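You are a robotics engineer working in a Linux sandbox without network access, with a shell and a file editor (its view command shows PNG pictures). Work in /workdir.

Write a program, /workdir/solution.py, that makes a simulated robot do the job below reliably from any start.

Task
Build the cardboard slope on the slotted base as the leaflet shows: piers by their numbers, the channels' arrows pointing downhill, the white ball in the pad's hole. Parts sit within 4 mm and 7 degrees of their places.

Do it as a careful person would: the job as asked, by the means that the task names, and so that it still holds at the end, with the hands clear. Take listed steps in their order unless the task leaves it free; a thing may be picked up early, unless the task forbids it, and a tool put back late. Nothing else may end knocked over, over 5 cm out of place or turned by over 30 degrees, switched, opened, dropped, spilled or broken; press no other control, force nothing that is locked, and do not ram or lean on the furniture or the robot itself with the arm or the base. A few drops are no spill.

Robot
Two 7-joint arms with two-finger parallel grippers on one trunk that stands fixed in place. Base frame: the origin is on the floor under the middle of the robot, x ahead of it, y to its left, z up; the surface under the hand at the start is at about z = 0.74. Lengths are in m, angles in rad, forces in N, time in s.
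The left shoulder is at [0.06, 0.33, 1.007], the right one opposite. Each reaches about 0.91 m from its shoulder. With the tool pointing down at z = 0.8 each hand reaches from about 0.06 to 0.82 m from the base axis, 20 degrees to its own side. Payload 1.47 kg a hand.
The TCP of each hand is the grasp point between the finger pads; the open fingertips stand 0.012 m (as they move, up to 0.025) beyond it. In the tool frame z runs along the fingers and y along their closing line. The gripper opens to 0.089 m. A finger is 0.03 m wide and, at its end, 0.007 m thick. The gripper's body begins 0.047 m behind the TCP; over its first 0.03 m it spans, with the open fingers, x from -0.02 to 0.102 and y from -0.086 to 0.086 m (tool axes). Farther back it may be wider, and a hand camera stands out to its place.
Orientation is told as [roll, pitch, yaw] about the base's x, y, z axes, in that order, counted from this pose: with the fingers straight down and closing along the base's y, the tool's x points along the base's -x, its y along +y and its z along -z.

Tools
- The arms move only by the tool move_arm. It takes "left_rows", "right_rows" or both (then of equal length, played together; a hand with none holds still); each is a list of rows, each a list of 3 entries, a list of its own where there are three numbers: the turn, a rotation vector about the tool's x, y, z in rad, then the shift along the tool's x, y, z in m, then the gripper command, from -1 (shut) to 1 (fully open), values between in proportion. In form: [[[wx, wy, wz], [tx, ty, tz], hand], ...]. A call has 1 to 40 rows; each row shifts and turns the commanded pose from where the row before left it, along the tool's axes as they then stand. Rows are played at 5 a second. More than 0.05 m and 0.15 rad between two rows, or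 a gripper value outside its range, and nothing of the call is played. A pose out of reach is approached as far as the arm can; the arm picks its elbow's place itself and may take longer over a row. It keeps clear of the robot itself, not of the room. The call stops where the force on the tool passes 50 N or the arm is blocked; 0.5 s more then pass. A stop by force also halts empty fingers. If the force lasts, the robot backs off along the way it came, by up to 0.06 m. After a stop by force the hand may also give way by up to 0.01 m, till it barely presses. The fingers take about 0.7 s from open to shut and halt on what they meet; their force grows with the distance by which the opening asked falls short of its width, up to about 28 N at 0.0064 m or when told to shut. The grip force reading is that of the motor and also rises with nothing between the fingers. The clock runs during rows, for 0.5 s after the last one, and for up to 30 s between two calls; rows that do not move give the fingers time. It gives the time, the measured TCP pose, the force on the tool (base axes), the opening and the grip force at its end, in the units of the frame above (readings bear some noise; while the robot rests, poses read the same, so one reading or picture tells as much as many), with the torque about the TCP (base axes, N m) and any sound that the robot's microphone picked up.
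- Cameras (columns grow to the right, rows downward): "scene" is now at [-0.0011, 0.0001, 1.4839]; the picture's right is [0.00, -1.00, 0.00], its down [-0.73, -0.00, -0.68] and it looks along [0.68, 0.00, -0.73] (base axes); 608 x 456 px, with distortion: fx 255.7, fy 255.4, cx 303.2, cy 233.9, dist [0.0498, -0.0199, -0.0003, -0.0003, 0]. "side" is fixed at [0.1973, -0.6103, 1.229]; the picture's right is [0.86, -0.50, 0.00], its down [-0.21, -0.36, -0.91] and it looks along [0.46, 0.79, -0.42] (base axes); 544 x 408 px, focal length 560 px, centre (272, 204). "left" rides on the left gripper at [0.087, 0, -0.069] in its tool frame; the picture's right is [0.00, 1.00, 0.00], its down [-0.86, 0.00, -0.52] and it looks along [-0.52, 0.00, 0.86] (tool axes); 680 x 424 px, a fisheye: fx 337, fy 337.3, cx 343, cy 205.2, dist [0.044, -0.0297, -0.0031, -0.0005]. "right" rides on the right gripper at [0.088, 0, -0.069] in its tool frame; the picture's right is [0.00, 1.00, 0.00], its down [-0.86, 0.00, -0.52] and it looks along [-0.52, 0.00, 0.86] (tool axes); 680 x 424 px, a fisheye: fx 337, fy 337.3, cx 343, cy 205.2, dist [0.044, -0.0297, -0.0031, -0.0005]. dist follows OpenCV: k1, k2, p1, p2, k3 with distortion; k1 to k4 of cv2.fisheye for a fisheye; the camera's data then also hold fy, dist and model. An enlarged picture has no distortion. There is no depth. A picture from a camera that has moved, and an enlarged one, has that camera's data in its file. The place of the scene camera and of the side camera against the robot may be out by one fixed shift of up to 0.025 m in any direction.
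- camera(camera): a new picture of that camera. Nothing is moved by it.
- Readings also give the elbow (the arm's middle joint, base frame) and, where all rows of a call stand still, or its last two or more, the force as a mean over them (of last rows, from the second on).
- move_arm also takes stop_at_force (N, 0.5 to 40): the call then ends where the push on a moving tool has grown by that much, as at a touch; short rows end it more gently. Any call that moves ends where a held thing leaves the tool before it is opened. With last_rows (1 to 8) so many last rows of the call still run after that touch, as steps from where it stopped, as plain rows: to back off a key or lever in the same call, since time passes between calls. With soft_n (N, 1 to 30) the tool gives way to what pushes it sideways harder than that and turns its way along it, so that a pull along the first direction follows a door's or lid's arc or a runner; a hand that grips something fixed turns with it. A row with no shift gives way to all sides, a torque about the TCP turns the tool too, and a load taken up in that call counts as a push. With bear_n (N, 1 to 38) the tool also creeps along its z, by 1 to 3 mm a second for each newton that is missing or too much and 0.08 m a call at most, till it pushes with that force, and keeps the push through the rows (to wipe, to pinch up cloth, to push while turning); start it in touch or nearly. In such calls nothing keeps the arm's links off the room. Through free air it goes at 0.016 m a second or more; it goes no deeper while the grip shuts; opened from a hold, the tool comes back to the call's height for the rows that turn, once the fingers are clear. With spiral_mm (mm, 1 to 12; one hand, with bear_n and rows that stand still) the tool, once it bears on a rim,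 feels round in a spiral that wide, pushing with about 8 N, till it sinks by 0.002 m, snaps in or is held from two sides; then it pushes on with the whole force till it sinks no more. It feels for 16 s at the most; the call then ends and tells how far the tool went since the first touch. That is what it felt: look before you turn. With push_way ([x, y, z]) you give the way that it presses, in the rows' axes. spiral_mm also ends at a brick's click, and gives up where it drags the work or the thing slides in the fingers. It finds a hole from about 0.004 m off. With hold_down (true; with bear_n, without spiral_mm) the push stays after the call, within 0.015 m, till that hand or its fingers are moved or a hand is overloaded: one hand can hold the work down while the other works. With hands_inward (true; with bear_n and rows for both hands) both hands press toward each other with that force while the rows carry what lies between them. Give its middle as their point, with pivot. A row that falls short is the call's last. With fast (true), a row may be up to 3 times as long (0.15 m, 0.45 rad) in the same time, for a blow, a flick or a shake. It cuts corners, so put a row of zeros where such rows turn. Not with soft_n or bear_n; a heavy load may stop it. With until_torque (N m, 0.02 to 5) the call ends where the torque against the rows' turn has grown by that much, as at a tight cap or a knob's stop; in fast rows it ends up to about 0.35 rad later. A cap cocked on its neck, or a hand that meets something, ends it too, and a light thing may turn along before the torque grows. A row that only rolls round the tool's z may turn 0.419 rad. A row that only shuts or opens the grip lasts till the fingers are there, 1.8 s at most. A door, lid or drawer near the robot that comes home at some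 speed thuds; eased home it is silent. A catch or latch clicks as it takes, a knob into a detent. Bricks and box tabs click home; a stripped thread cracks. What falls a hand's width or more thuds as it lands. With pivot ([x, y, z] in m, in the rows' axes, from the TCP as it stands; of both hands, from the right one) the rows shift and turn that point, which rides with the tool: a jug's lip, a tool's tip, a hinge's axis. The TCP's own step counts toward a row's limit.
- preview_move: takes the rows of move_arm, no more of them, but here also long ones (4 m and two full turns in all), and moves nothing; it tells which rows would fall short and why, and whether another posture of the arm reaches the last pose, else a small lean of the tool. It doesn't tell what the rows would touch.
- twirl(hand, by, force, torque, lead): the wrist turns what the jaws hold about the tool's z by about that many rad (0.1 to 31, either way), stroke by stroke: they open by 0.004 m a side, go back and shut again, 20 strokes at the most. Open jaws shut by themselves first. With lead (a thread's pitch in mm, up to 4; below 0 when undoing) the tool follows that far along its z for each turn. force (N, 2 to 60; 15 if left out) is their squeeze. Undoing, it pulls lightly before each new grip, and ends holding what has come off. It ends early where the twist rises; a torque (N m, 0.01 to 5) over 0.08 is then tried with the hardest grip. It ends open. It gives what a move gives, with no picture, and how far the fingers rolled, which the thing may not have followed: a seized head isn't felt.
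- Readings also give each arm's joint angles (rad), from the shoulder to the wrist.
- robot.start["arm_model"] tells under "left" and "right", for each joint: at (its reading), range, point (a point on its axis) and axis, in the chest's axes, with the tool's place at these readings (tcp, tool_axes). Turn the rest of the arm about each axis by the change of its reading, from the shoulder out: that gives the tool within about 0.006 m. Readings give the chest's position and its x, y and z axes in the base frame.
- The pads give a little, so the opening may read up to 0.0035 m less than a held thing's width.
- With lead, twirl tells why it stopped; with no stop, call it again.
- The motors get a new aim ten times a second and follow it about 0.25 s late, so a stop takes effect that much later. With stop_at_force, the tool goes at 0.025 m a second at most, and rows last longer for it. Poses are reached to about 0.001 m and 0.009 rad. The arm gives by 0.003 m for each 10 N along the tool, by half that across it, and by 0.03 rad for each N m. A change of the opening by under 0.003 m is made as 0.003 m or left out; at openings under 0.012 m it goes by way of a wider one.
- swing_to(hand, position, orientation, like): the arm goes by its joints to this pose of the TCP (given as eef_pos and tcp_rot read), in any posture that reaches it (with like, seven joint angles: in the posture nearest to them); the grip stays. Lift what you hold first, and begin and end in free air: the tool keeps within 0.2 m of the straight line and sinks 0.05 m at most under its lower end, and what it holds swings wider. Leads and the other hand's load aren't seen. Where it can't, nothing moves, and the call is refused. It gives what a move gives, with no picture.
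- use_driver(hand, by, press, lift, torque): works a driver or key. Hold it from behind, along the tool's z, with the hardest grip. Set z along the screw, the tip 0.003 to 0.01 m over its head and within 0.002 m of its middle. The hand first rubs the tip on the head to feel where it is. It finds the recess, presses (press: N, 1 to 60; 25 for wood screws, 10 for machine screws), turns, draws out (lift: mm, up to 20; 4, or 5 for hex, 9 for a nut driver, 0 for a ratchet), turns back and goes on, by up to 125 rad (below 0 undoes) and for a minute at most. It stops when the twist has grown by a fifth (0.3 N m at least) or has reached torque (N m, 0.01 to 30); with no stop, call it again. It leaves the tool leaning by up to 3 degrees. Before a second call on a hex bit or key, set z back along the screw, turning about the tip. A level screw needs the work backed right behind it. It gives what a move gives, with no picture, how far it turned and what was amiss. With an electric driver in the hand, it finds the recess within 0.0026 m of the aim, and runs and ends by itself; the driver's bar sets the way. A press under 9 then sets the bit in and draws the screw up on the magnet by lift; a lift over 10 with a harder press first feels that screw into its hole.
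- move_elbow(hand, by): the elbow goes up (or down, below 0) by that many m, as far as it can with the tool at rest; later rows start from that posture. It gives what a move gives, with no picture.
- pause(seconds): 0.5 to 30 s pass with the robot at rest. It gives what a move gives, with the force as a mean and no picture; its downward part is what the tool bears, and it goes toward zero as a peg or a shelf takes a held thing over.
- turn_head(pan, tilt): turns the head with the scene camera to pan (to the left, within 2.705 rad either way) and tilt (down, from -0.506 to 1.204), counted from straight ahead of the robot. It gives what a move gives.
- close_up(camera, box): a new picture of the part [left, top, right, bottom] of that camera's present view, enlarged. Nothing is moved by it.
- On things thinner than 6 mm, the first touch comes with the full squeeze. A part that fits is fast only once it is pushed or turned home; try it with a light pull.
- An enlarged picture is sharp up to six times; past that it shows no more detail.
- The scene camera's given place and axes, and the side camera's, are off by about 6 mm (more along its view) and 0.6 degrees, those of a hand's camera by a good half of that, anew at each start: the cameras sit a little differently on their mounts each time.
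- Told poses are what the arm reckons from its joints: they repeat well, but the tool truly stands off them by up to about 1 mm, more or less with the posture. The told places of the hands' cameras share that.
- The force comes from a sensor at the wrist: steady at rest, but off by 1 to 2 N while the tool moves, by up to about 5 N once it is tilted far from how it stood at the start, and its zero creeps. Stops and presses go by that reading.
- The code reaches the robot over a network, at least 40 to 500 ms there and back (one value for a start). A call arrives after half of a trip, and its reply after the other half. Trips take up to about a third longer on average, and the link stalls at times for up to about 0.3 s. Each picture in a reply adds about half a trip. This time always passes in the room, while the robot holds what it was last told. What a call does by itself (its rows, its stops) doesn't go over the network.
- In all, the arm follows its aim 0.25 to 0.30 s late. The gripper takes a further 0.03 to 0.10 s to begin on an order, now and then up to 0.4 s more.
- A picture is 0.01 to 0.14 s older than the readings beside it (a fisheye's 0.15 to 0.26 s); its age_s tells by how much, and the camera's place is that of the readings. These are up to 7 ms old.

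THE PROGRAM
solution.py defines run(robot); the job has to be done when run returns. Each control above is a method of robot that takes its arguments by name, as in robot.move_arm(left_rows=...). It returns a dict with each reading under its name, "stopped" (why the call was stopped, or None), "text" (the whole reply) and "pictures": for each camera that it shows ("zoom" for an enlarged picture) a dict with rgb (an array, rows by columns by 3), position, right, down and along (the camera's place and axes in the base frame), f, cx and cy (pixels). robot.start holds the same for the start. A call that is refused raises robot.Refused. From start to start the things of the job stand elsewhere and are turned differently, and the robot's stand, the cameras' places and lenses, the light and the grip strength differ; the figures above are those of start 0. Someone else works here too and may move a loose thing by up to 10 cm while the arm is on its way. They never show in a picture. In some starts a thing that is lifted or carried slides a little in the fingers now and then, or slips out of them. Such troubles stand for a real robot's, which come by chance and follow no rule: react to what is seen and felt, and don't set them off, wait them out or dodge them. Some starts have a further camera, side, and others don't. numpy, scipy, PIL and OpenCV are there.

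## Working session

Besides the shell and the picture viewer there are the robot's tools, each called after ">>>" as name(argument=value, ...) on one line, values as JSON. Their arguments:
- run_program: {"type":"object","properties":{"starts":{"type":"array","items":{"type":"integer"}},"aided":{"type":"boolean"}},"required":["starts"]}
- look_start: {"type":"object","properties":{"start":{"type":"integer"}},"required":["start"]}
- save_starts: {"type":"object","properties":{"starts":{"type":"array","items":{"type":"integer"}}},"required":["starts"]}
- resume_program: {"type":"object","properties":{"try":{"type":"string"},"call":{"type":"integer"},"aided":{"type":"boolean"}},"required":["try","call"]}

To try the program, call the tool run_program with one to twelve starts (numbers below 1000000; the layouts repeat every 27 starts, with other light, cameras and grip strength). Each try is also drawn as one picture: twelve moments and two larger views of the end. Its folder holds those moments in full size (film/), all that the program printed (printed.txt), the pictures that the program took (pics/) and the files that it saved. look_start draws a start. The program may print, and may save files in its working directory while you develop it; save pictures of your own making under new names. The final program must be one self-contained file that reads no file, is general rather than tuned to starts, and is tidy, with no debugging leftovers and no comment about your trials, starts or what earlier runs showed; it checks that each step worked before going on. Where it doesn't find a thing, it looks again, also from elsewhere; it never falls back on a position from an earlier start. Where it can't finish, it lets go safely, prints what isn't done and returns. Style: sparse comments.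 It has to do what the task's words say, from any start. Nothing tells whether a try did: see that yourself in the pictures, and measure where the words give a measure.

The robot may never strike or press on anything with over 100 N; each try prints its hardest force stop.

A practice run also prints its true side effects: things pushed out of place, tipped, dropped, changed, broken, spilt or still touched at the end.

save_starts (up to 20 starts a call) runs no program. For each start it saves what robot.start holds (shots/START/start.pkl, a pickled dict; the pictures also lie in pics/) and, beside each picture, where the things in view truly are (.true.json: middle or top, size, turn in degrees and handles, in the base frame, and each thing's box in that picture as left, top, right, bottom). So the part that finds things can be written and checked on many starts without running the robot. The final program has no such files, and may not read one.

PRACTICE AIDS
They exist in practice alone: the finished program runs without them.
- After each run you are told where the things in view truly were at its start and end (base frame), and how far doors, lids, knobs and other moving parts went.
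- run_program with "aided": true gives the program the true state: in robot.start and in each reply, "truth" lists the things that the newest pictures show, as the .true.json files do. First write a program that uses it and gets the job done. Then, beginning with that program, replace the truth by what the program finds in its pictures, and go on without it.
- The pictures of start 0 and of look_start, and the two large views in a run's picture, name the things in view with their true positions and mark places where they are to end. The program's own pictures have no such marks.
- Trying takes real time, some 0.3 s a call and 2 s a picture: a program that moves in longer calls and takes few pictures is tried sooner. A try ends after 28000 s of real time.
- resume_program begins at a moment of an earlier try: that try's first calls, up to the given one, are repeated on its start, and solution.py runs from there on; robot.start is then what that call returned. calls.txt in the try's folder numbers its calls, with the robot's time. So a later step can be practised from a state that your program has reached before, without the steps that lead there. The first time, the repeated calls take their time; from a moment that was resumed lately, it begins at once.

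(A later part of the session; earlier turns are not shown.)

```bash
cd /workdir; cat tools/f.sh; source tools/f.sh; f 035_start6 335 410 220
```

```text
f () 
{ 
    awk -v a="$2" -v b="$3" '{ if (match($0,/^    #[0-9]+/)) n=substr($1,2)+0; if (n>=a && n<=b) print }' runs/$1/log.txt | grep -v " view " | sed 's/  */ /g' | cut -c1-${4:-170}
}
 #335 638s r [ 552. -351.9 1050.7] y90.3 l[14.9 0.1] w88.8/0 F[ 0.7 0.3 -0.6] e-0.34 J[ 0.1 0.1 -0.3 1.7 0.3 1.4 1.3] 
 #336 642s r [ 727.6 -161.9 882.8] y88.2 l[8. 0.] w42.5/0 F[ 0.8 0. -0.4] e-0.26 J[ 0.3 0.9 -0.2 1. 0.3 1.2 1.7] 
 confirm lower channel 0.98 [-1. 0.4 1.8] [ 0.1 0.1 -0.1] 
 #338 646s r [ 727.5 -160.9 793.8] y88.2 l[8. 0.] w42.5/0 F[ 0.7 0. -0.3] e-0.25 J[ 0.3 1. -0.2 1.1 0.3 1.1 1.6] {'stop_at_force': 6} 
 confirm lower channel 0.99 [ 0.2 -0.1 -0. ] [ 0.2 -0.3 0. ] 
 #340 649s r [ 727.6 -160.8 770.7] y88.2 l[8. 0.] w42.5/0 F[ 0.7 0.3 -0.7] e-0.25 J[ 0.3 1. -0.2 1.1 0.4 1. 1.6] {'stop_at_force': 5} 
 at grip [-0. -0.9 0.6] [-0.6 -0.2 -0.2] 
 #341 650s r [ 727.6 -160.8 770.6] y88.2 l[8. 0.] w30.0/20 F[ 0.8 0.1 -0.8] e-0.25 J[ 0.3 1. -0.2 1.1 0.4 1. 1.6] 
 #342 652s r [ 727.2 -160.9 789. ] y88.2 l[8. 0.] w30.0/20 F[ 0.6 0.3 -0.3] e-0.25 J[ 0.3 1. -0.2 1.1 0.3 1.1 1.6] 
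 #343 654s r [ 679.4 -125.9 898.3] y88.7 l[10.4 -0.1] w30.0/19 F[ 0.8 0.1 -0.3] e-0.25 J[ 0.4 0.7 -0.2 1.3 0.3 1.1 1.7] 
NOTE test drop lower channel 5 14
 #344 656s r [558.6 -38.7 904.4] y90.1 l[16.3 0.1] w34.4/0 F[ 0.7 0.1 -0.2] e-0.26 J[ 0.6 0.3 -0.1 1.8 0.4 0.9 1.8] 
 TEXT heard: thud
SETBACK lower channel the lower channel slipped from the fingers
FIND lower channel [ 679. -107. 880.]
 #345 657s r [559.2 -38.7 904.4] y90.0 l[16.3 0.2] w34.4/0 F[ 0.7 0.1 -0.3] e-0.26 J[ 0.6 0.3 -0.1 1.8 0.4 0.9 1.8] 
 #346 659s l [ 549.7 180.5 1050.2] y-90.1 l[-15.1 -0.2] w88.8/0 F[ 0.9 0.9 -0.8] e0.32 J[ 0.2 0.1 -0.1 1.8 0.3 1.3 1.7] 
 #347 667s r [ 551.4 -200.8 1080.6] y-5.0 l[ 0.1 -4.7] w88.8/0 F[ 1. 0.2 -0.4] e-0.31 J[ 0.2 0. 0.1 1.7 -0. 1.3 -2.8] 
 #349 670s l [ 549.9 273.1 1049.7] y-90.2 l[-15.2 -0.2] w88.8/0 F[ 0.8 0.7 -1. ] e0.33 J[ 0.1 0. -0.1 1.8 0.3 1.3 1.5] 
 #350 672s r [621.7 -90.9 969.2] y-14.8 l[-0.2 0.2] w88.8/0 F[ 0.7 0.2 -0.6] e-0.26 J[ 0.4 0.5 0.1 1.4 -0. 1.3 -2.5] 
 #352 674s r [661. -46.6 969.9] y-89.7 l[0.1 0.3] w88.8/0 F[ 0.6 0.3 -0.4] e-0.22 J[ 0.5 0.8 -0.1 0.9 0.1 1.4 -1.2] 
 #354 680s r [ 660.8 -166.9 969.3] y90.4 l[0.1 0.2] w88.8/0 F[ 0.3 0.1 -1. ] e-0.22 J[ 0.7 0.6 -0.7 1.3 0.4 1.4 1.6] 
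 fallen lower channel 0.9 [ 698.6 -107.9 746.1] [-35.1 -0.5 -93. ] 
 #356 690s l [ 479.7 340.3 1048.6] y-90.1 l[-15.2 -0.2] w88.8/0 F[ 0.4 0.9 -0.7] e0.34 J[ 0.1 -0.2 -0.2 2. 0.2 1.3 1.4] 
NOTE unwind right [ 0.7 0.63 -0.66 1.28 0.38 1.36 1.62]
 #357 692s r [ 560.5 -167.2 1049.4] y90.5 l[-0. 0.1] w88.8/0 F[ 0.5 0.1 -0.7] e-0.27 J[ 1. 0.2 -0.8 1.6 0.2 1.4 1.8] 
 #358 693s r [ 559.8 -167.1 1050.2] y89.9 l[-0.2 0.1] w88.8/0 F[ 0.3 0.2 -0.2] e-0.30 J[ 0.4 0.2 -0.1 1.6 0. 1.4 1.9] 
 #359 695s r [ 550.1 -350. 1048.7] y90.3 l[15.1 -0.1] w88.8/0 F[ 0.6 -0.1 -0.4] e-0.34 J[ 0.1 0.1 -0.3 1.7 0.3 1.4 1.3] 
 review pad 1.00 [-1.2 -0.1 0.2] [ 0. -0.4 -0.1] top 1.3 
 review pier 2 0.89 [-0.2 0.6 0.4] [ 0.1 -0.3 -0.5] top 0.8 
 review pier 3 0.89 [-1.2 -0.3 -0.3] [0. 1.5 0.4] top 0.6 
 review pier 4 0.90 [-0.5 0.3 0. ] [-0.2 0.4 -0.3] top 0.5 
 review backstop 0.94 [ 0.9 -0.3 -0.2] [0.3 0.1 0.2] top 1.0 
== lower channel left cost 251.3 grip [ 11. -28.8 12.5] [-90. 0. -8.] open 21 to table [442.4 30.6 750. ] [-50. 0. -90.]
 #364 700s r [ 550.8 -487.5 1048.6] y90.3 l[15.1 -0.1] w88.8/0 F[ 0.8 -0.5 -0.7] e-0.36 J[-0.1 0.2 -0.4 1.5 0.3 1.5 1.1] 
 #365 701s l [ 480.8 340.1 1049. ] y-90.1 l[-15.2 -0.2] w88.8/0 F[ 1. 0.9 -1.3] e0.34 J[ 0.1 -0.2 -0.2 2. 0.2 1.3 1.4] 
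 #366 708s l [ 681.4 -118.5 921.2] y83.0 l[-12.7 -54.3] w20.7/0 F[-0.3 1.7 0.1] e0.15 J[ 1. 0.7 -0.4 1.5 -1.1 0.1 0.1] 
 confirm lower channel 0.93 [-2.2 -2.5 -0.8] [-0. 0.5 0.2] 
 #368 714s l [ 630.7 -113.9 810.5] y82.7 l[-12.5 -54.2] w20.7/0 F[0.6 1.2 0.4] e0.09 J[ 1.3 1. -0.9 1.5 -1.6 -0.1 1. ] {'stop_at_force': 6} 
 confirm lower channel 0.9 [-0.4 -1. 0.7] [-0.1 0.1 -0.1] 
 #370 715s l [ 628.6 -113.5 810.6] y82.8 l[-12.4 -54.2] w20.7/0 F[ 0.3 1.3 -0.1] e0.09 J[ 1.3 1. -0.9 1.5 -1.7 -0.1 1. ] 
 #371 716s l [ 628.2 -112.1 810.5] y82.7 l[-12.5 -54.2] w20.7/0 F[0.4 1. 0.1] e0.09 J[ 1.3 1. -0.9 1.5 -1.7 -0.1 1. ] 
 #372 718s l [ 642.9 -112.3 800.7] y82.7 l[-12.6 -53.9] w20.7/0 F[0.3 2.2 1.6] e0.09 J[ 1.2 1. -0.8 1.5 -1.6 -0.1 1. ] {'stop_at_force': 5} stopped in row 9 (left hand): the force on the tool changed 
 at grip [ 5.3 -0.3 -44.1] [ 0.2 0.1 -0.2] stopped in row 9 (left hand): the force on the tool changed by as much as was asked; the commanded pose now lies on the row's line, as far along as the tool got
 #373 719s l [ 642.8 -112.4 800.6] y82.7 l[-12.6 -54. ] w20.4/0 F[1. 0.9 2.9] e0.09 J[ 1.2 1. -0.8 1.5 -1.6 -0.1 1. ] 
 #374 721s l [ 593.8 -109.6 834.1] y82.7 l[-12.5 -54.2] w20.7/0 F[ 0.2 1.3 -0.3] e0.09 J[ 1.4 0.9 -0.9 1.7 -1.7 -0. 1. ] 
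SETBACK lower channel the fingers missed the lower channel
FIND lower channel [ 701. -106. 756.]
 #375 722s l [ 592.3 -109.1 898.6] y82.9 l[-12.5 -54.1] w20.7/0 F[ 0. 1.5 -0.1] e0.13 J[ 1.4 0.7 -0.8 1.8 -1.4 0. 0.5] 
NOTE unwind left [ 1.39 0.68 -0.84 1.8 -1.37 0.05 0.55]
 #376 725s l [ 541.7 -92.8 1050.5] y82.5 l[-0.3 -0.5] w88.8/0 F[ 0.8 0.7 -0.8] e0.18 J[ 0.7 0.7 0. 0.8 -0. 1.6 -1. ] 
 #377 726s l [ 542.3 -92.9 1049.5] y82.5 l[-0.2 0. ] w88.8/0 F[ 1. 0.4 -0.5] e0.18 J[ 0.7 0.7 0. 0.8 -0. 1.6 -1. ] 
 #378 732s l [ 548.4 179.9 1051.4] y-89.7 l[-14.8 -0.2] w88.8/0 F[ 0.8 0.9 -1.3] e0.31 J[ 0.6 0.1 -0.4 1.8 0.3 1.3 1.7] 
 #379 740s r [ 549.4 -199.7 1078.3] y-4.7 l[-0. -5.1] w88.8/0 F[ 0.6 -0.1 -0.7] e-0.31 J[ 0.2 0. 0. 1.7 -0. 1.3 -2.8] 
 #381 743s l [ 548.2 273.9 1050.7] y-89.9 l[-14.9 -0.1] w88.8/0 F[ 0.8 0.5 -1.1] e0.33 J[ 0.4 0. -0.5 1.8 0.3 1.3 1.5] 
 #382 746s r [642.6 -88.8 968.7] y-15.5 l[ 0.1 -0.1] w88.8/0 F[ 0.5 0.1 -0.4] e-0.26 J[ 0.3 0.6 0.1 1.2 -0. 1.3 -2.5] 
 #384 750s r [659.2 -44.5 968.3] y-89.5 l[-0.1 -0.2] w88.8/0 F[ 0.6 0. -0.3] e-0.22 J[ 0.5 0.7 -0.1 1. 0.1 1.4 -1.2] 
 #386 755s r [ 659.3 -163.5 968.4] y90.5 l[-0.1 -0.2] w88.8/0 F[ 0.4 0.1 -0.6] e-0.21 J[ 0.8 0.6 -0.7 1.3 0.4 1.4 1.6] 
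 fallen lower channel 0.88 [ 698.8 -108.2 746.9] [-36.5 -0.4 -92.8] 
 #388 765s l [ 478.4 338.7 1051.4] y-89.8 l[-14.9 -0.2] w88.8/0 F[ 0.8 1.1 -0.7] e0.36 J[ 0.4 -0.2 -0.5 2. 0.1 1.3 1.5] 
NOTE unwind right [ 0.76 0.64 -0.73 1.29 0.42 1.35 1.61]
 #389 767s r [ 559.9 -164.7 1048.3] y90.4 l[-0.1 -0.3] w88.8/0 F[ 1. 0. -0.6] e-0.26 J[ 1. 0.2 -0.8 1.6 0.2 1.4 1.8] 
 #390 769s r [ 559.9 -165.5 1050.5] y90.0 l[-0.2 -0.3] w88.8/0 F[ 0.5 -0.1 -0.2] e-0.30 J[ 0.4 0.2 -0.1 1.6 0. 1.4 1.9] 
 #391 771s r [ 550.2 -349.7 1048.3] y89.9 l[15.2 0.3] w88.8/0 F[ 0.3 0.2 -0.6] e-0.34 J[ 0.1 0.1 -0.3 1.7 0.3 1.4 1.3] 
 review pad 0.99 [-0.3 0.6 0.1] [ 0. -0.4 -0.3] top 0.7 
 review pier 2 0.90 [-0.2 0.6 0.4] [ 0. -0.3 -0.6] top 0.8 
 review pier 3 0.89 [-1.1 -0.3 -0.3] [-0. 1.4 0.4] top 0.6 
 review pier 4 0.89 [-0.6 0.3 -0. ] [-0.3 0.6 -0.3] top 0.6 
 review backstop 0.94 [ 0.9 -0.3 -0.3] [0.2 0.2 0.1] top 1.2 
== lower channel left cost 210.8 grip [ -0. -29. 12.5] [-90. 0. 0.] open 21 to table [442.4 30.6 750. ] [-50. 0. -90.]
 #396 775s r [ 550.7 -488.7 1048.8] y89.9 l[15.2 0.3] w88.8/0 F[ 0.5 -0.5 -0.8] e-0.36 J[-0.1 0.2 -0.4 1.5 0.3 1.5 1.1] 
 #397 776s l [ 478.4 338.7 1051.2] y-89.9 l[-14.8 -0.2] w88.8/0 F[ 0.8 1. -1.2] e0.36 J[ 0.4 -0.2 -0.5 2. 0.1 1.3 1.5] 
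 #398 784s l [ 682.8 -107.3 917. ] y87.5 l[ -2.7 -53.6] w21.1/0 F[-0.1 1.1 -0.5] e0.15 J[ 1. 0.7 -0.5 1.5 -0.9 0.3 -0. ] 
 confirm lower channel 0.92 [-2.9 -3.2 -1.9] [ 0.1 0.5 -0.4] 
 #400 789s l [ 632.4 -100.7 808.8] y86.9 l[ -3.2 -53.5] w21.1/0 F[0.2 1.3 0.1] e0.10 J[ 1.2 0.9 -0.7 1.6 -1.2 0.1 0.4] {'stop_at_force': 6} 
 confirm lower channel 0.91 [ 1. -0.7 0.7] [-0.1 0. -0. ] 
 #402 790s l [ 632.3 -102.6 809.6] y87.0 l[ -3.3 -53.5] w21.1/0 F[0.5 1.3 0. ] e0.10 J[ 1.2 0.9 -0.7 1.6 -1.1 0.2 0.4] 
 #403 793s l [ 651.6 -104.7 798.1] y87.0 l[ -3.2 -53.2] w21.1/0 F[0.4 1.7 2.5] e0.10 J[ 1.2 1. -0.7 1.5 -1.1 0.2 0.4] {'stop_at_force': 5} stopped in row 10 (left hand): the force on the tool changed
 at grip [ 1.4 -1.7 -35.5] [-0.2 -0.1 -0.4] stopped in row 10 (left hand): the force on the tool changed by as much as was asked; the commanded pose now lies on the row's line, as far along as the tool got
 #404 794s l [ 650.9 -104.3 797.9] y87.1 l[ -3.3 -53.3] w20.7/0 F[1.5 0.6 3.3] e0.10 J[ 1.2 1. -0.7 1.6 -1.1 0.2 0.4] 
 #405 796s l [ 604. -101.5 830.7] y87.0 l[ -3.3 -53.5] w21.1/0 F[ 0.1 1.1 -0.2] e0.10 J[ 1.3 0.8 -0.7 1.7 -1.2 0.2 0.4] 
SETBACK lower channel the fingers missed the lower channel
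FIND lower channel [ 701. -106. 756.]
 #406 797s l [ 603.5 -101.3 897. ] y87.0 l[ -3.3 -53.5] w21.1/0 F[ 0.4 1.1 -0.2] e0.14 J[ 1.3 0.6 -0.7 1.8 -1.1 0.3 0.2] 
NOTE unwind left [ 1.29 0.64 -0.67 1.78 -1.1 0.27 0.24]
 #407 800s l [ 544.5 -89.5 1049.7] y86.7 l[ 0. -0.] w88.8/0 F[ 1. 0.5 -0.5] e0.18 J[ 0.7 0.7 -0. 0.8 0. 1.6 -0.9] 
 #408 801s l [ 545.5 -89.5 1049.3] y86.8 l[ 0.2 -0. ] w88.8/0 F[ 0.6 0.6 -0.6] e0.18 J[ 0.7 0.7 -0. 0.8 0. 1.6 -0.9] 
 #409 807s l [ 550.6 180.5 1049.7] y-90.0 l[-15.3 -0.1] w88.8/0 F[ 0.3 1.2 -0.9] e0.31 J[ 0.5 0.1 -0.4 1.8 0.3 1.3 1.7] 
 #410 815s r [ 550.8 -199.7 1079.2] y-4.9 l[-0.1 -4.8] w88.8/0 F[ 0.7 -0.4 -0.6] e-0.31 J[ 0.2 0. 0.1 1.7 -0. 1.3 -2.8] 
```

```bash
cd /workdir; ls runs/035_start6 | grep -v "^[vsfo][0-9]" ; ls runs | tail -8; source tools/f.sh; f 035_start6 530 600 200
```

```text
calls.txt
film
film.png
log.txt
pics
printed.txt
solution.py
034_start4
034_start5
035_start10
035_start11
035_start12
035_start6
035_start7
035_start8
 #530 1074s l [ 480.2 340.6 1049.9] y-90.1 l[-14.9 0. ] w88.4/0 F[ 0.3 1.7 -0.6] e0.34 J[ 0. -0.2 -0.2 2. 0.2 1.4 1.4] 
 #531 1075s r [ 597.5 -104.6 897.5] y86.5 l[ -3.5 -54.4] w21.1/0 F[ 1.4 -0.5 -0.9] e-0.12 J[ 1.7 0.7 -1.3 2.4 -0.1 -0.3 2.5] 
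NOTE unwind right [ 1.68 0.74 -1.25 2.39 -0.07 -0.27 2.52]
 #532 1078s r [ 559.8 -104.8 1050.6] y86.5 l[-0. -0.1] w88.4/0 F[0.6 0.1 0.1] e-0.21 J[ 1.2 0.4 -1. 1.5 0.3 1.4 1.8] 
 #533 1080s r [ 559.6 -104.1 1050.1] y86.5 l[ 0. -0.] w88.4/0 F[0.6 0.4 0.1] e-0.27 J[ 0.6 0.2 -0.2 1.5 0. 1.4 2. ] 
 #534 1082s r [ 550.8 -350. 1050.1] y90.2 l[15. 0.2] w88.4/0 F[ 0.6 -0.1 0.3] e-0.34 J[ 0.2 0.1 -0.4 1.7 0.3 1.4 1.3] 
 review pad 0.98 [-0.9 0.6 0.1] [ 0. -0.4 -0.3] top 1.1 
 review pier 2 0.93 [-0.1 0.6 0.4] [ 0. -0.3 -0.4] top 0.8 
 review pier 3 0.89 [-1.2 -0.3 -0.3] [-0.1 1.6 0.2] top 0.5 
 review pier 4 0.88 [-0.7 0.3 -0. ] [-0.2 0.8 -0.2] top 0.6 
 review backstop 0.94 [ 0.9 -0.3 -0.2] [ 0.2 0.1 -0. ] top 1.0 
== upper channel right cost 0.6 grip [ 0. 0. 29.7] [180. 0. 180.] open 42 to base [560.6 145.1 826.4] [ 0. 8.3 -90.5]
 #539 1085s l [ 439.8 340.1 1050.2] y-90.1 l[-14.9 0. ] w88.4/0 F[ 0.1 1.3 -1. ] e0.34 J[ 0. -0.3 -0.2 2.1 0.2 1.4 1.4] 
 #540 1086s r [ 550.7 -350.2 1049.6] y90.1 l[14.9 0.1] w88.4/0 F[0.5 0.3 0. ] e-0.34 J[ 0.2 0.1 -0.4 1.7 0.3 1.4 1.3] 
 #541 1090s r [671.3 -61.9 881.6] y92.9 l[ 0.1 -0.3] w42.2/0 F[ 0.7 0.3 -0.1] e-0.21 J[ 0.5 0.8 -0.2 1.2 0.2 1.2 1.9] 
 confirm upper channel 0.89 [ 0.2 -0.3 1. ] [ 0.1 -0. -0.2] 
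 #543 1095s r [671.3 -60.9 793. ] y92.9 l[0.2 0.3] w42.2/0 F[0.5 0. 0.4] e-0.21 J[ 0.5 0.9 -0.2 1.2 0.2 1. 1.8] {'stop_at_force': 6} 
 confirm upper channel 0.47 [ 0.7 0.8 -0.1] [ 0.2 -0.1 0.2] 
SETBACK upper channel the upper channel isn't where it was
FIND upper channel [671. -61. 750.]
 #545 1096s r [671.7 -62. 892. ] y92.8 l[0.1 0.3] w42.2/0 F[ 0.7 0.2 -0.1] e-0.22 J[ 0.5 0.8 -0.2 1.1 0.2 1.2 1.9] 
 #546 1098s l [ 550.1 280. 1050.1] y-90.1 l[-14.9 0.1] w88.4/0 F[-0.2 1.7 -0.1] e0.33 J[ 0.1 0. -0.1 1.8 0.3 1.3 1.5] 
 #547 1107s r [ 439.6 -101. 1081.5] y11.5 l[-0.1 -4.8] w88.8/0 F[0.2 0. 0.3] e-0.32 J[ 0.3 -0.2 0.2 1.9 -0. 1.3 -2.8] 
seek upper channel 0.68 [670.7 -63.7 739.9] [ 0. 0. 91.5]
 confirm upper channel 0.64 [1.4 0.3 0.3] [-0.1 -0. -0.1] 
 #550 1110s r [611.4 -50.4 970.4] y-11.1 l[-0.1 0. ] w88.8/0 F[ 0.7 0.1 -0.2] e-0.26 J[ 0.3 0.5 0.2 1.3 -0.1 1.3 -2.4] 
 #552 1113s r [650.6 -6.6 970.6] y-89.9 l[-0. 0.1] w88.8/0 F[0.8 0.1 0.1] e-0.21 J[ 0.5 0.8 -0.1 0.8 0. 1.5 -1.1] 
 #554 1119s r [ 659.3 -121.5 971.5] y89.8 l[ 0.1 -0.2] w88.8/0 F[0.4 0.2 0.3] e-0.21 J[ 0.7 0.7 -0.6 1.2 0.4 1.4 1.7] 
 fallen upper channel 0.78 [670.9 -61. 740.2] [-0.6 0. 91.3] 
 #556 1127s l [ 480. 340.6 1050.2] y-90.1 l[-15. 0.] w88.4/0 F[ 0.5 1.4 -0.6] e0.34 J[ 0. -0.2 -0.2 2. 0.2 1.4 1.4] 
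NOTE unwind right [ 0.71 0.66 -0.59 1.2 0.36 1.38 1.72]
 #557 1129s r [ 559.1 -121.3 1050.8] y90.0 l[ 0. -0.1] w88.8/0 F[ 0.3 1. -0.7] e-0.25 J[ 1. 0.3 -0.7 1.5 0.2 1.4 1.8] 
 #558 1130s r [ 559.8 -120.6 1050.1] y89.9 l[-0.2 0.1] w88.8/0 F[0.5 0.4 0.2] e-0.28 J[ 0.4 0.2 -0. 1.5 0. 1.4 2. ] 
 #559 1133s r [ 550.1 -350.6 1049.6] y90.4 l[15.3 -0.1] w88.8/0 F[0.6 0.2 0.1] e-0.34 J[ 0.1 0.1 -0.3 1.7 0.3 1.4 1.3] 
 review pad 0.98 [-0.9 0.6 0.1] [ 0. -0.4 -0.3] top 1.1 
 review pier 2 0.89 [-0.1 0.6 0.4] [ 0. -0.3 -0.4] top 0.8 
 review pier 3 0.88 [-1.2 -0.3 -0.3] [-0. 1.7 0.3] top 0.5 
 review pier 4 0.90 [-0.6 0.3 -0.1] [-0.3 0.7 -0.4] top 0.5 
 review backstop 0.95 [ 0.9 -0.3 -0.4] [0.2 0.3 0.5] top 1.2 
== upper channel right cost 0.7 grip [ 0. 0. 29.7] [180. 0. -0.] open 42 to base [560.6 145.1 826.4] [ 0. 8.3 -90.5]
 #564 1136s l [ 440.5 340.1 1050.6] y-90.1 l[-14.9 0.1] w88.4/0 F[ 0.3 1.4 -0.7] e0.34 J[ 0. -0.3 -0.2 2.1 0.2 1.4 1.4] 
 #565 1137s r [ 550.2 -350.5 1049.4] y90.3 l[15.2 -0.2] w88.8/0 F[0.4 0.2 0. ] e-0.34 J[ 0.1 0.1 -0.3 1.7 0.3 1.4 1.3] 
 #566 1143s r [671.2 -59.8 881.1] y-88.8 l[0.3 0. ] w42.5/0 F[0.8 0.5 0.5] e-0.25 J[ 0.3 0.8 0.2 1.1 -0.2 1.2 -1.1] 
 confirm upper channel 0.77 [ 1.2 -1. 1.3] [0.1 0.3 0.1] 
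 #568 1148s r [673.4 -59. 792.2] y-88.8 l[-0.3 -0.1] w42.5/0 F[0.6 0.5 0.5] e-0.24 J[ 0.3 0.9 0.2 1.2 -0.2 1. -1.1] {'stop_at_force': 6} 
 confirm upper channel 0.78 [0.2 1.5 0.2] [ 0.2 -0.2 -0. ] 
 #570 1149s r [669.9 -59. 792.3] y-88.8 l[-0.3 -0.1] w42.5/0 F[0.6 0.2 0.1] e-0.24 J[ 0.3 0.9 0.2 1.2 -0.2 1. -1.1] 
 #571 1151s r [670.6 -58.5 772.5] y-88.8 l[-0.2 -0.2] w42.5/0 F[0.5 0.3 2.1] e-0.24 J[ 0.3 0.9 0.2 1.2 -0.2 1. -1.1] {'stop_at_force': 5} 
 at grip [ 1.1 0.4 -1.3] [-0.4 -0.2 0.1] 
 #572 1156s r [671.1 -58.3 773.5] y-88.8 l[-0.2 -0.3] w32.9/17 F[0.7 0.3 3.5] e-0.24 J[ 0.3 0.9 0.2 1.2 -0.2 1. -1.1] 
 #573 1158s r [669.8 -58. 772.2] y-88.8 l[-0.2 -0.4] w42.2/0 F[-0.7 0.6 2.5] e-0.24 J[ 0.3 0.9 0.2 1.3 -0.2 1. -1.1] 
 #574 1159s r [670. -58.8 807. ] y-88.8 l[-0.2 -0.3] w42.2/0 F[0.6 0.4 0.4] e-0.25 J[ 0.3 0.9 0.2 1.2 -0.2 1. -1.1] 
SETBACK upper channel the fingers missed the upper channel
FIND upper channel [670. -60. 751.]
 #575 1161s r [670.3 -58.4 892.4] y-88.8 l[-0.1 -0.1] w42.2/0 F[0.4 0.1 0.3] e-0.25 J[ 0.3 0.8 0.2 1.1 -0.2 1.2 -1.1] 
 #576 1163s l [ 550. 281.1 1050.5] y-90.1 l[-14.9 0.1] w88.4/0 F[ 0.7 1.6 -0.5] e0.33 J[ 0.1 0. -0.1 1.8 0.3 1.3 1.5] 
 #577 1167s r [ 441. -99.2 1079.8] y10.8 l[ 0.2 -5.3] w88.4/0 F[0.9 0.7 0. ] e-0.31 J[ 0.1 -0.2 0.4 1.9 0. 1.3 -2.8] 
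seek upper channel 0.67 [669.8 -64. 739.9] [ 0. 0. 91.1]
 confirm upper channel 0.68 [ 1.4 -0.1 0.3] [-0.2 0.1 -0.1] 
 #580 1170s r [612.9 -47.1 970.7] y-11.3 l[ 0. -0.] w88.4/0 F[0.8 0.5 0.6] e-0.27 J[ 0.2 0.6 0.4 1.3 -0.2 1.3 -2.4] 
 #582 1173s r [651.6 -3.2 969.8] y-90.3 l[0.1 0.1] w88.4/0 F[ 0.1 0.3 -0.2] e-0.22 J[ 0.4 0.8 0.2 0.8 -0.1 1.5 -1. ] 
 #584 1179s r [ 661.2 -118.6 970.3] y89.8 l[ 0.1 -0.1] w88.4/0 F[0.4 0.2 0.2] e-0.23 J[ 0.6 0.6 -0.4 1.2 0.2 1.4 1.8] 
 fallen upper channel 0.8 [670.4 -61. 740.6] [ 1.2 0. 91. ] 
 #586 1189s l [ 481.7 339.9 1050.5] y-90.1 l[-14.9 0.1] w88.4/0 F[ 0.2 1.4 -0.7] e0.34 J[ 0. -0.2 -0.2 2. 0.2 1.4 1.4] 
 #587 1191s r [ 549.9 -349.2 1049.6] y89.9 l[15. -0.3] w88.4/0 F[0.5 0.4 0.2] e-0.33 J[ 0.4 0.1 -0.5 1.7 0.3 1.4 1.3] 
 review pad 0.99 [-0.9 0.6 0.1] [-0. -0.4 -0.3] top 1.1 
 review pier 2 0.92 [-0.1 0.6 0.4] [ 0. -0.3 -0.5] top 0.8 
 review pier 3 0.90 [-1.1 -0.3 -0.4] [-0. 1.5 0.3] top 0.6 
 review pier 4 0.88 [-0.7 0.3 -0.1] [-0.2 0.7 -0.2] top 0.6 
 review backstop 0.95 [ 0.9 -0.3 -0.3] [0.3 0.3 0.4] top 1.2 
== upper channel right cost 3.1 grip [-11.6 0. 29.5] [180. -8. 180.] open 42 to base [560.6 145.1 826.4] [ 0. 8.3 -90.5]
 #592 1194s l [ 441. 340.8 1050.3] y-90.1 l[-14.9 0. ] w88.4/0 F[ 0.6 1.6 -0.5] e0.34 J[ 0. -0.3 -0.2 2.1 0.2 1.4 1.4] 
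 #593 1195s r [ 549.8 -349. 1049.4] y89.9 l[15. -0.1] w88.4/0 F[0.4 0.3 0.2] e-0.33 J[ 0.4 0.1 -0.5 1.7 0.3 1.4 1.3] 
 #594 1198s r [672.3 -71.1 882.8] y90.7 l[-8. -0.2] w41.4/0 F[0.4 0.7 0.6] e-0.19 J[ 0.7 0.9 -0.4 1.1 0.2 1.3 1.9] 
 confirm upper channel 0.8 [ 1.3 -0.1 1.3] [-0.1 -0.3 -0.1] 
 #596 1202s r [672.4 -71.2 793.6] y90.7 l[-7.9 -0.2] w41.4/0 F[0.5 0.5 0.5] e-0.18 J[ 0.7 1. -0.4 1.2 0.2 1.1 1.9] {'stop_at_force': 6} 
 confirm upper channel 0.81 [-1.2 1.1 0.1] [0.1 0.3 0. ] 
 #598 1204s r [669.4 -72.3 793.3] y90.7 l[-7.9 -0.1] w41.4/0 F[0.8 0.3 0.5] e-0.18 J[ 0.7 0.9 -0.4 1.2 0.2 1.1 1.9] 
 #599 1206s r [670.1 -71.9 773.8] y90.7 l[-7.8 -0.4] w42.2/0 F[0. 0.2 3.9] e-0.18 J[ 0.7 1. -0.4 1.2 0.2 1.1 1.9] {'stop_at_force': 5} 
 at grip [-0.1 -0.3 -3. ] [ 0.3 -0.2 0.2] 
 #600 1212s r [671.1 -71.2 774.8] y90.8 l[-7.7 -0.9] w32.9/18 F[1.2 0.3 5.4] e-0.18 J[ 0.7 1. -0.4 1.2 0.2 1.1 1.9] 
```

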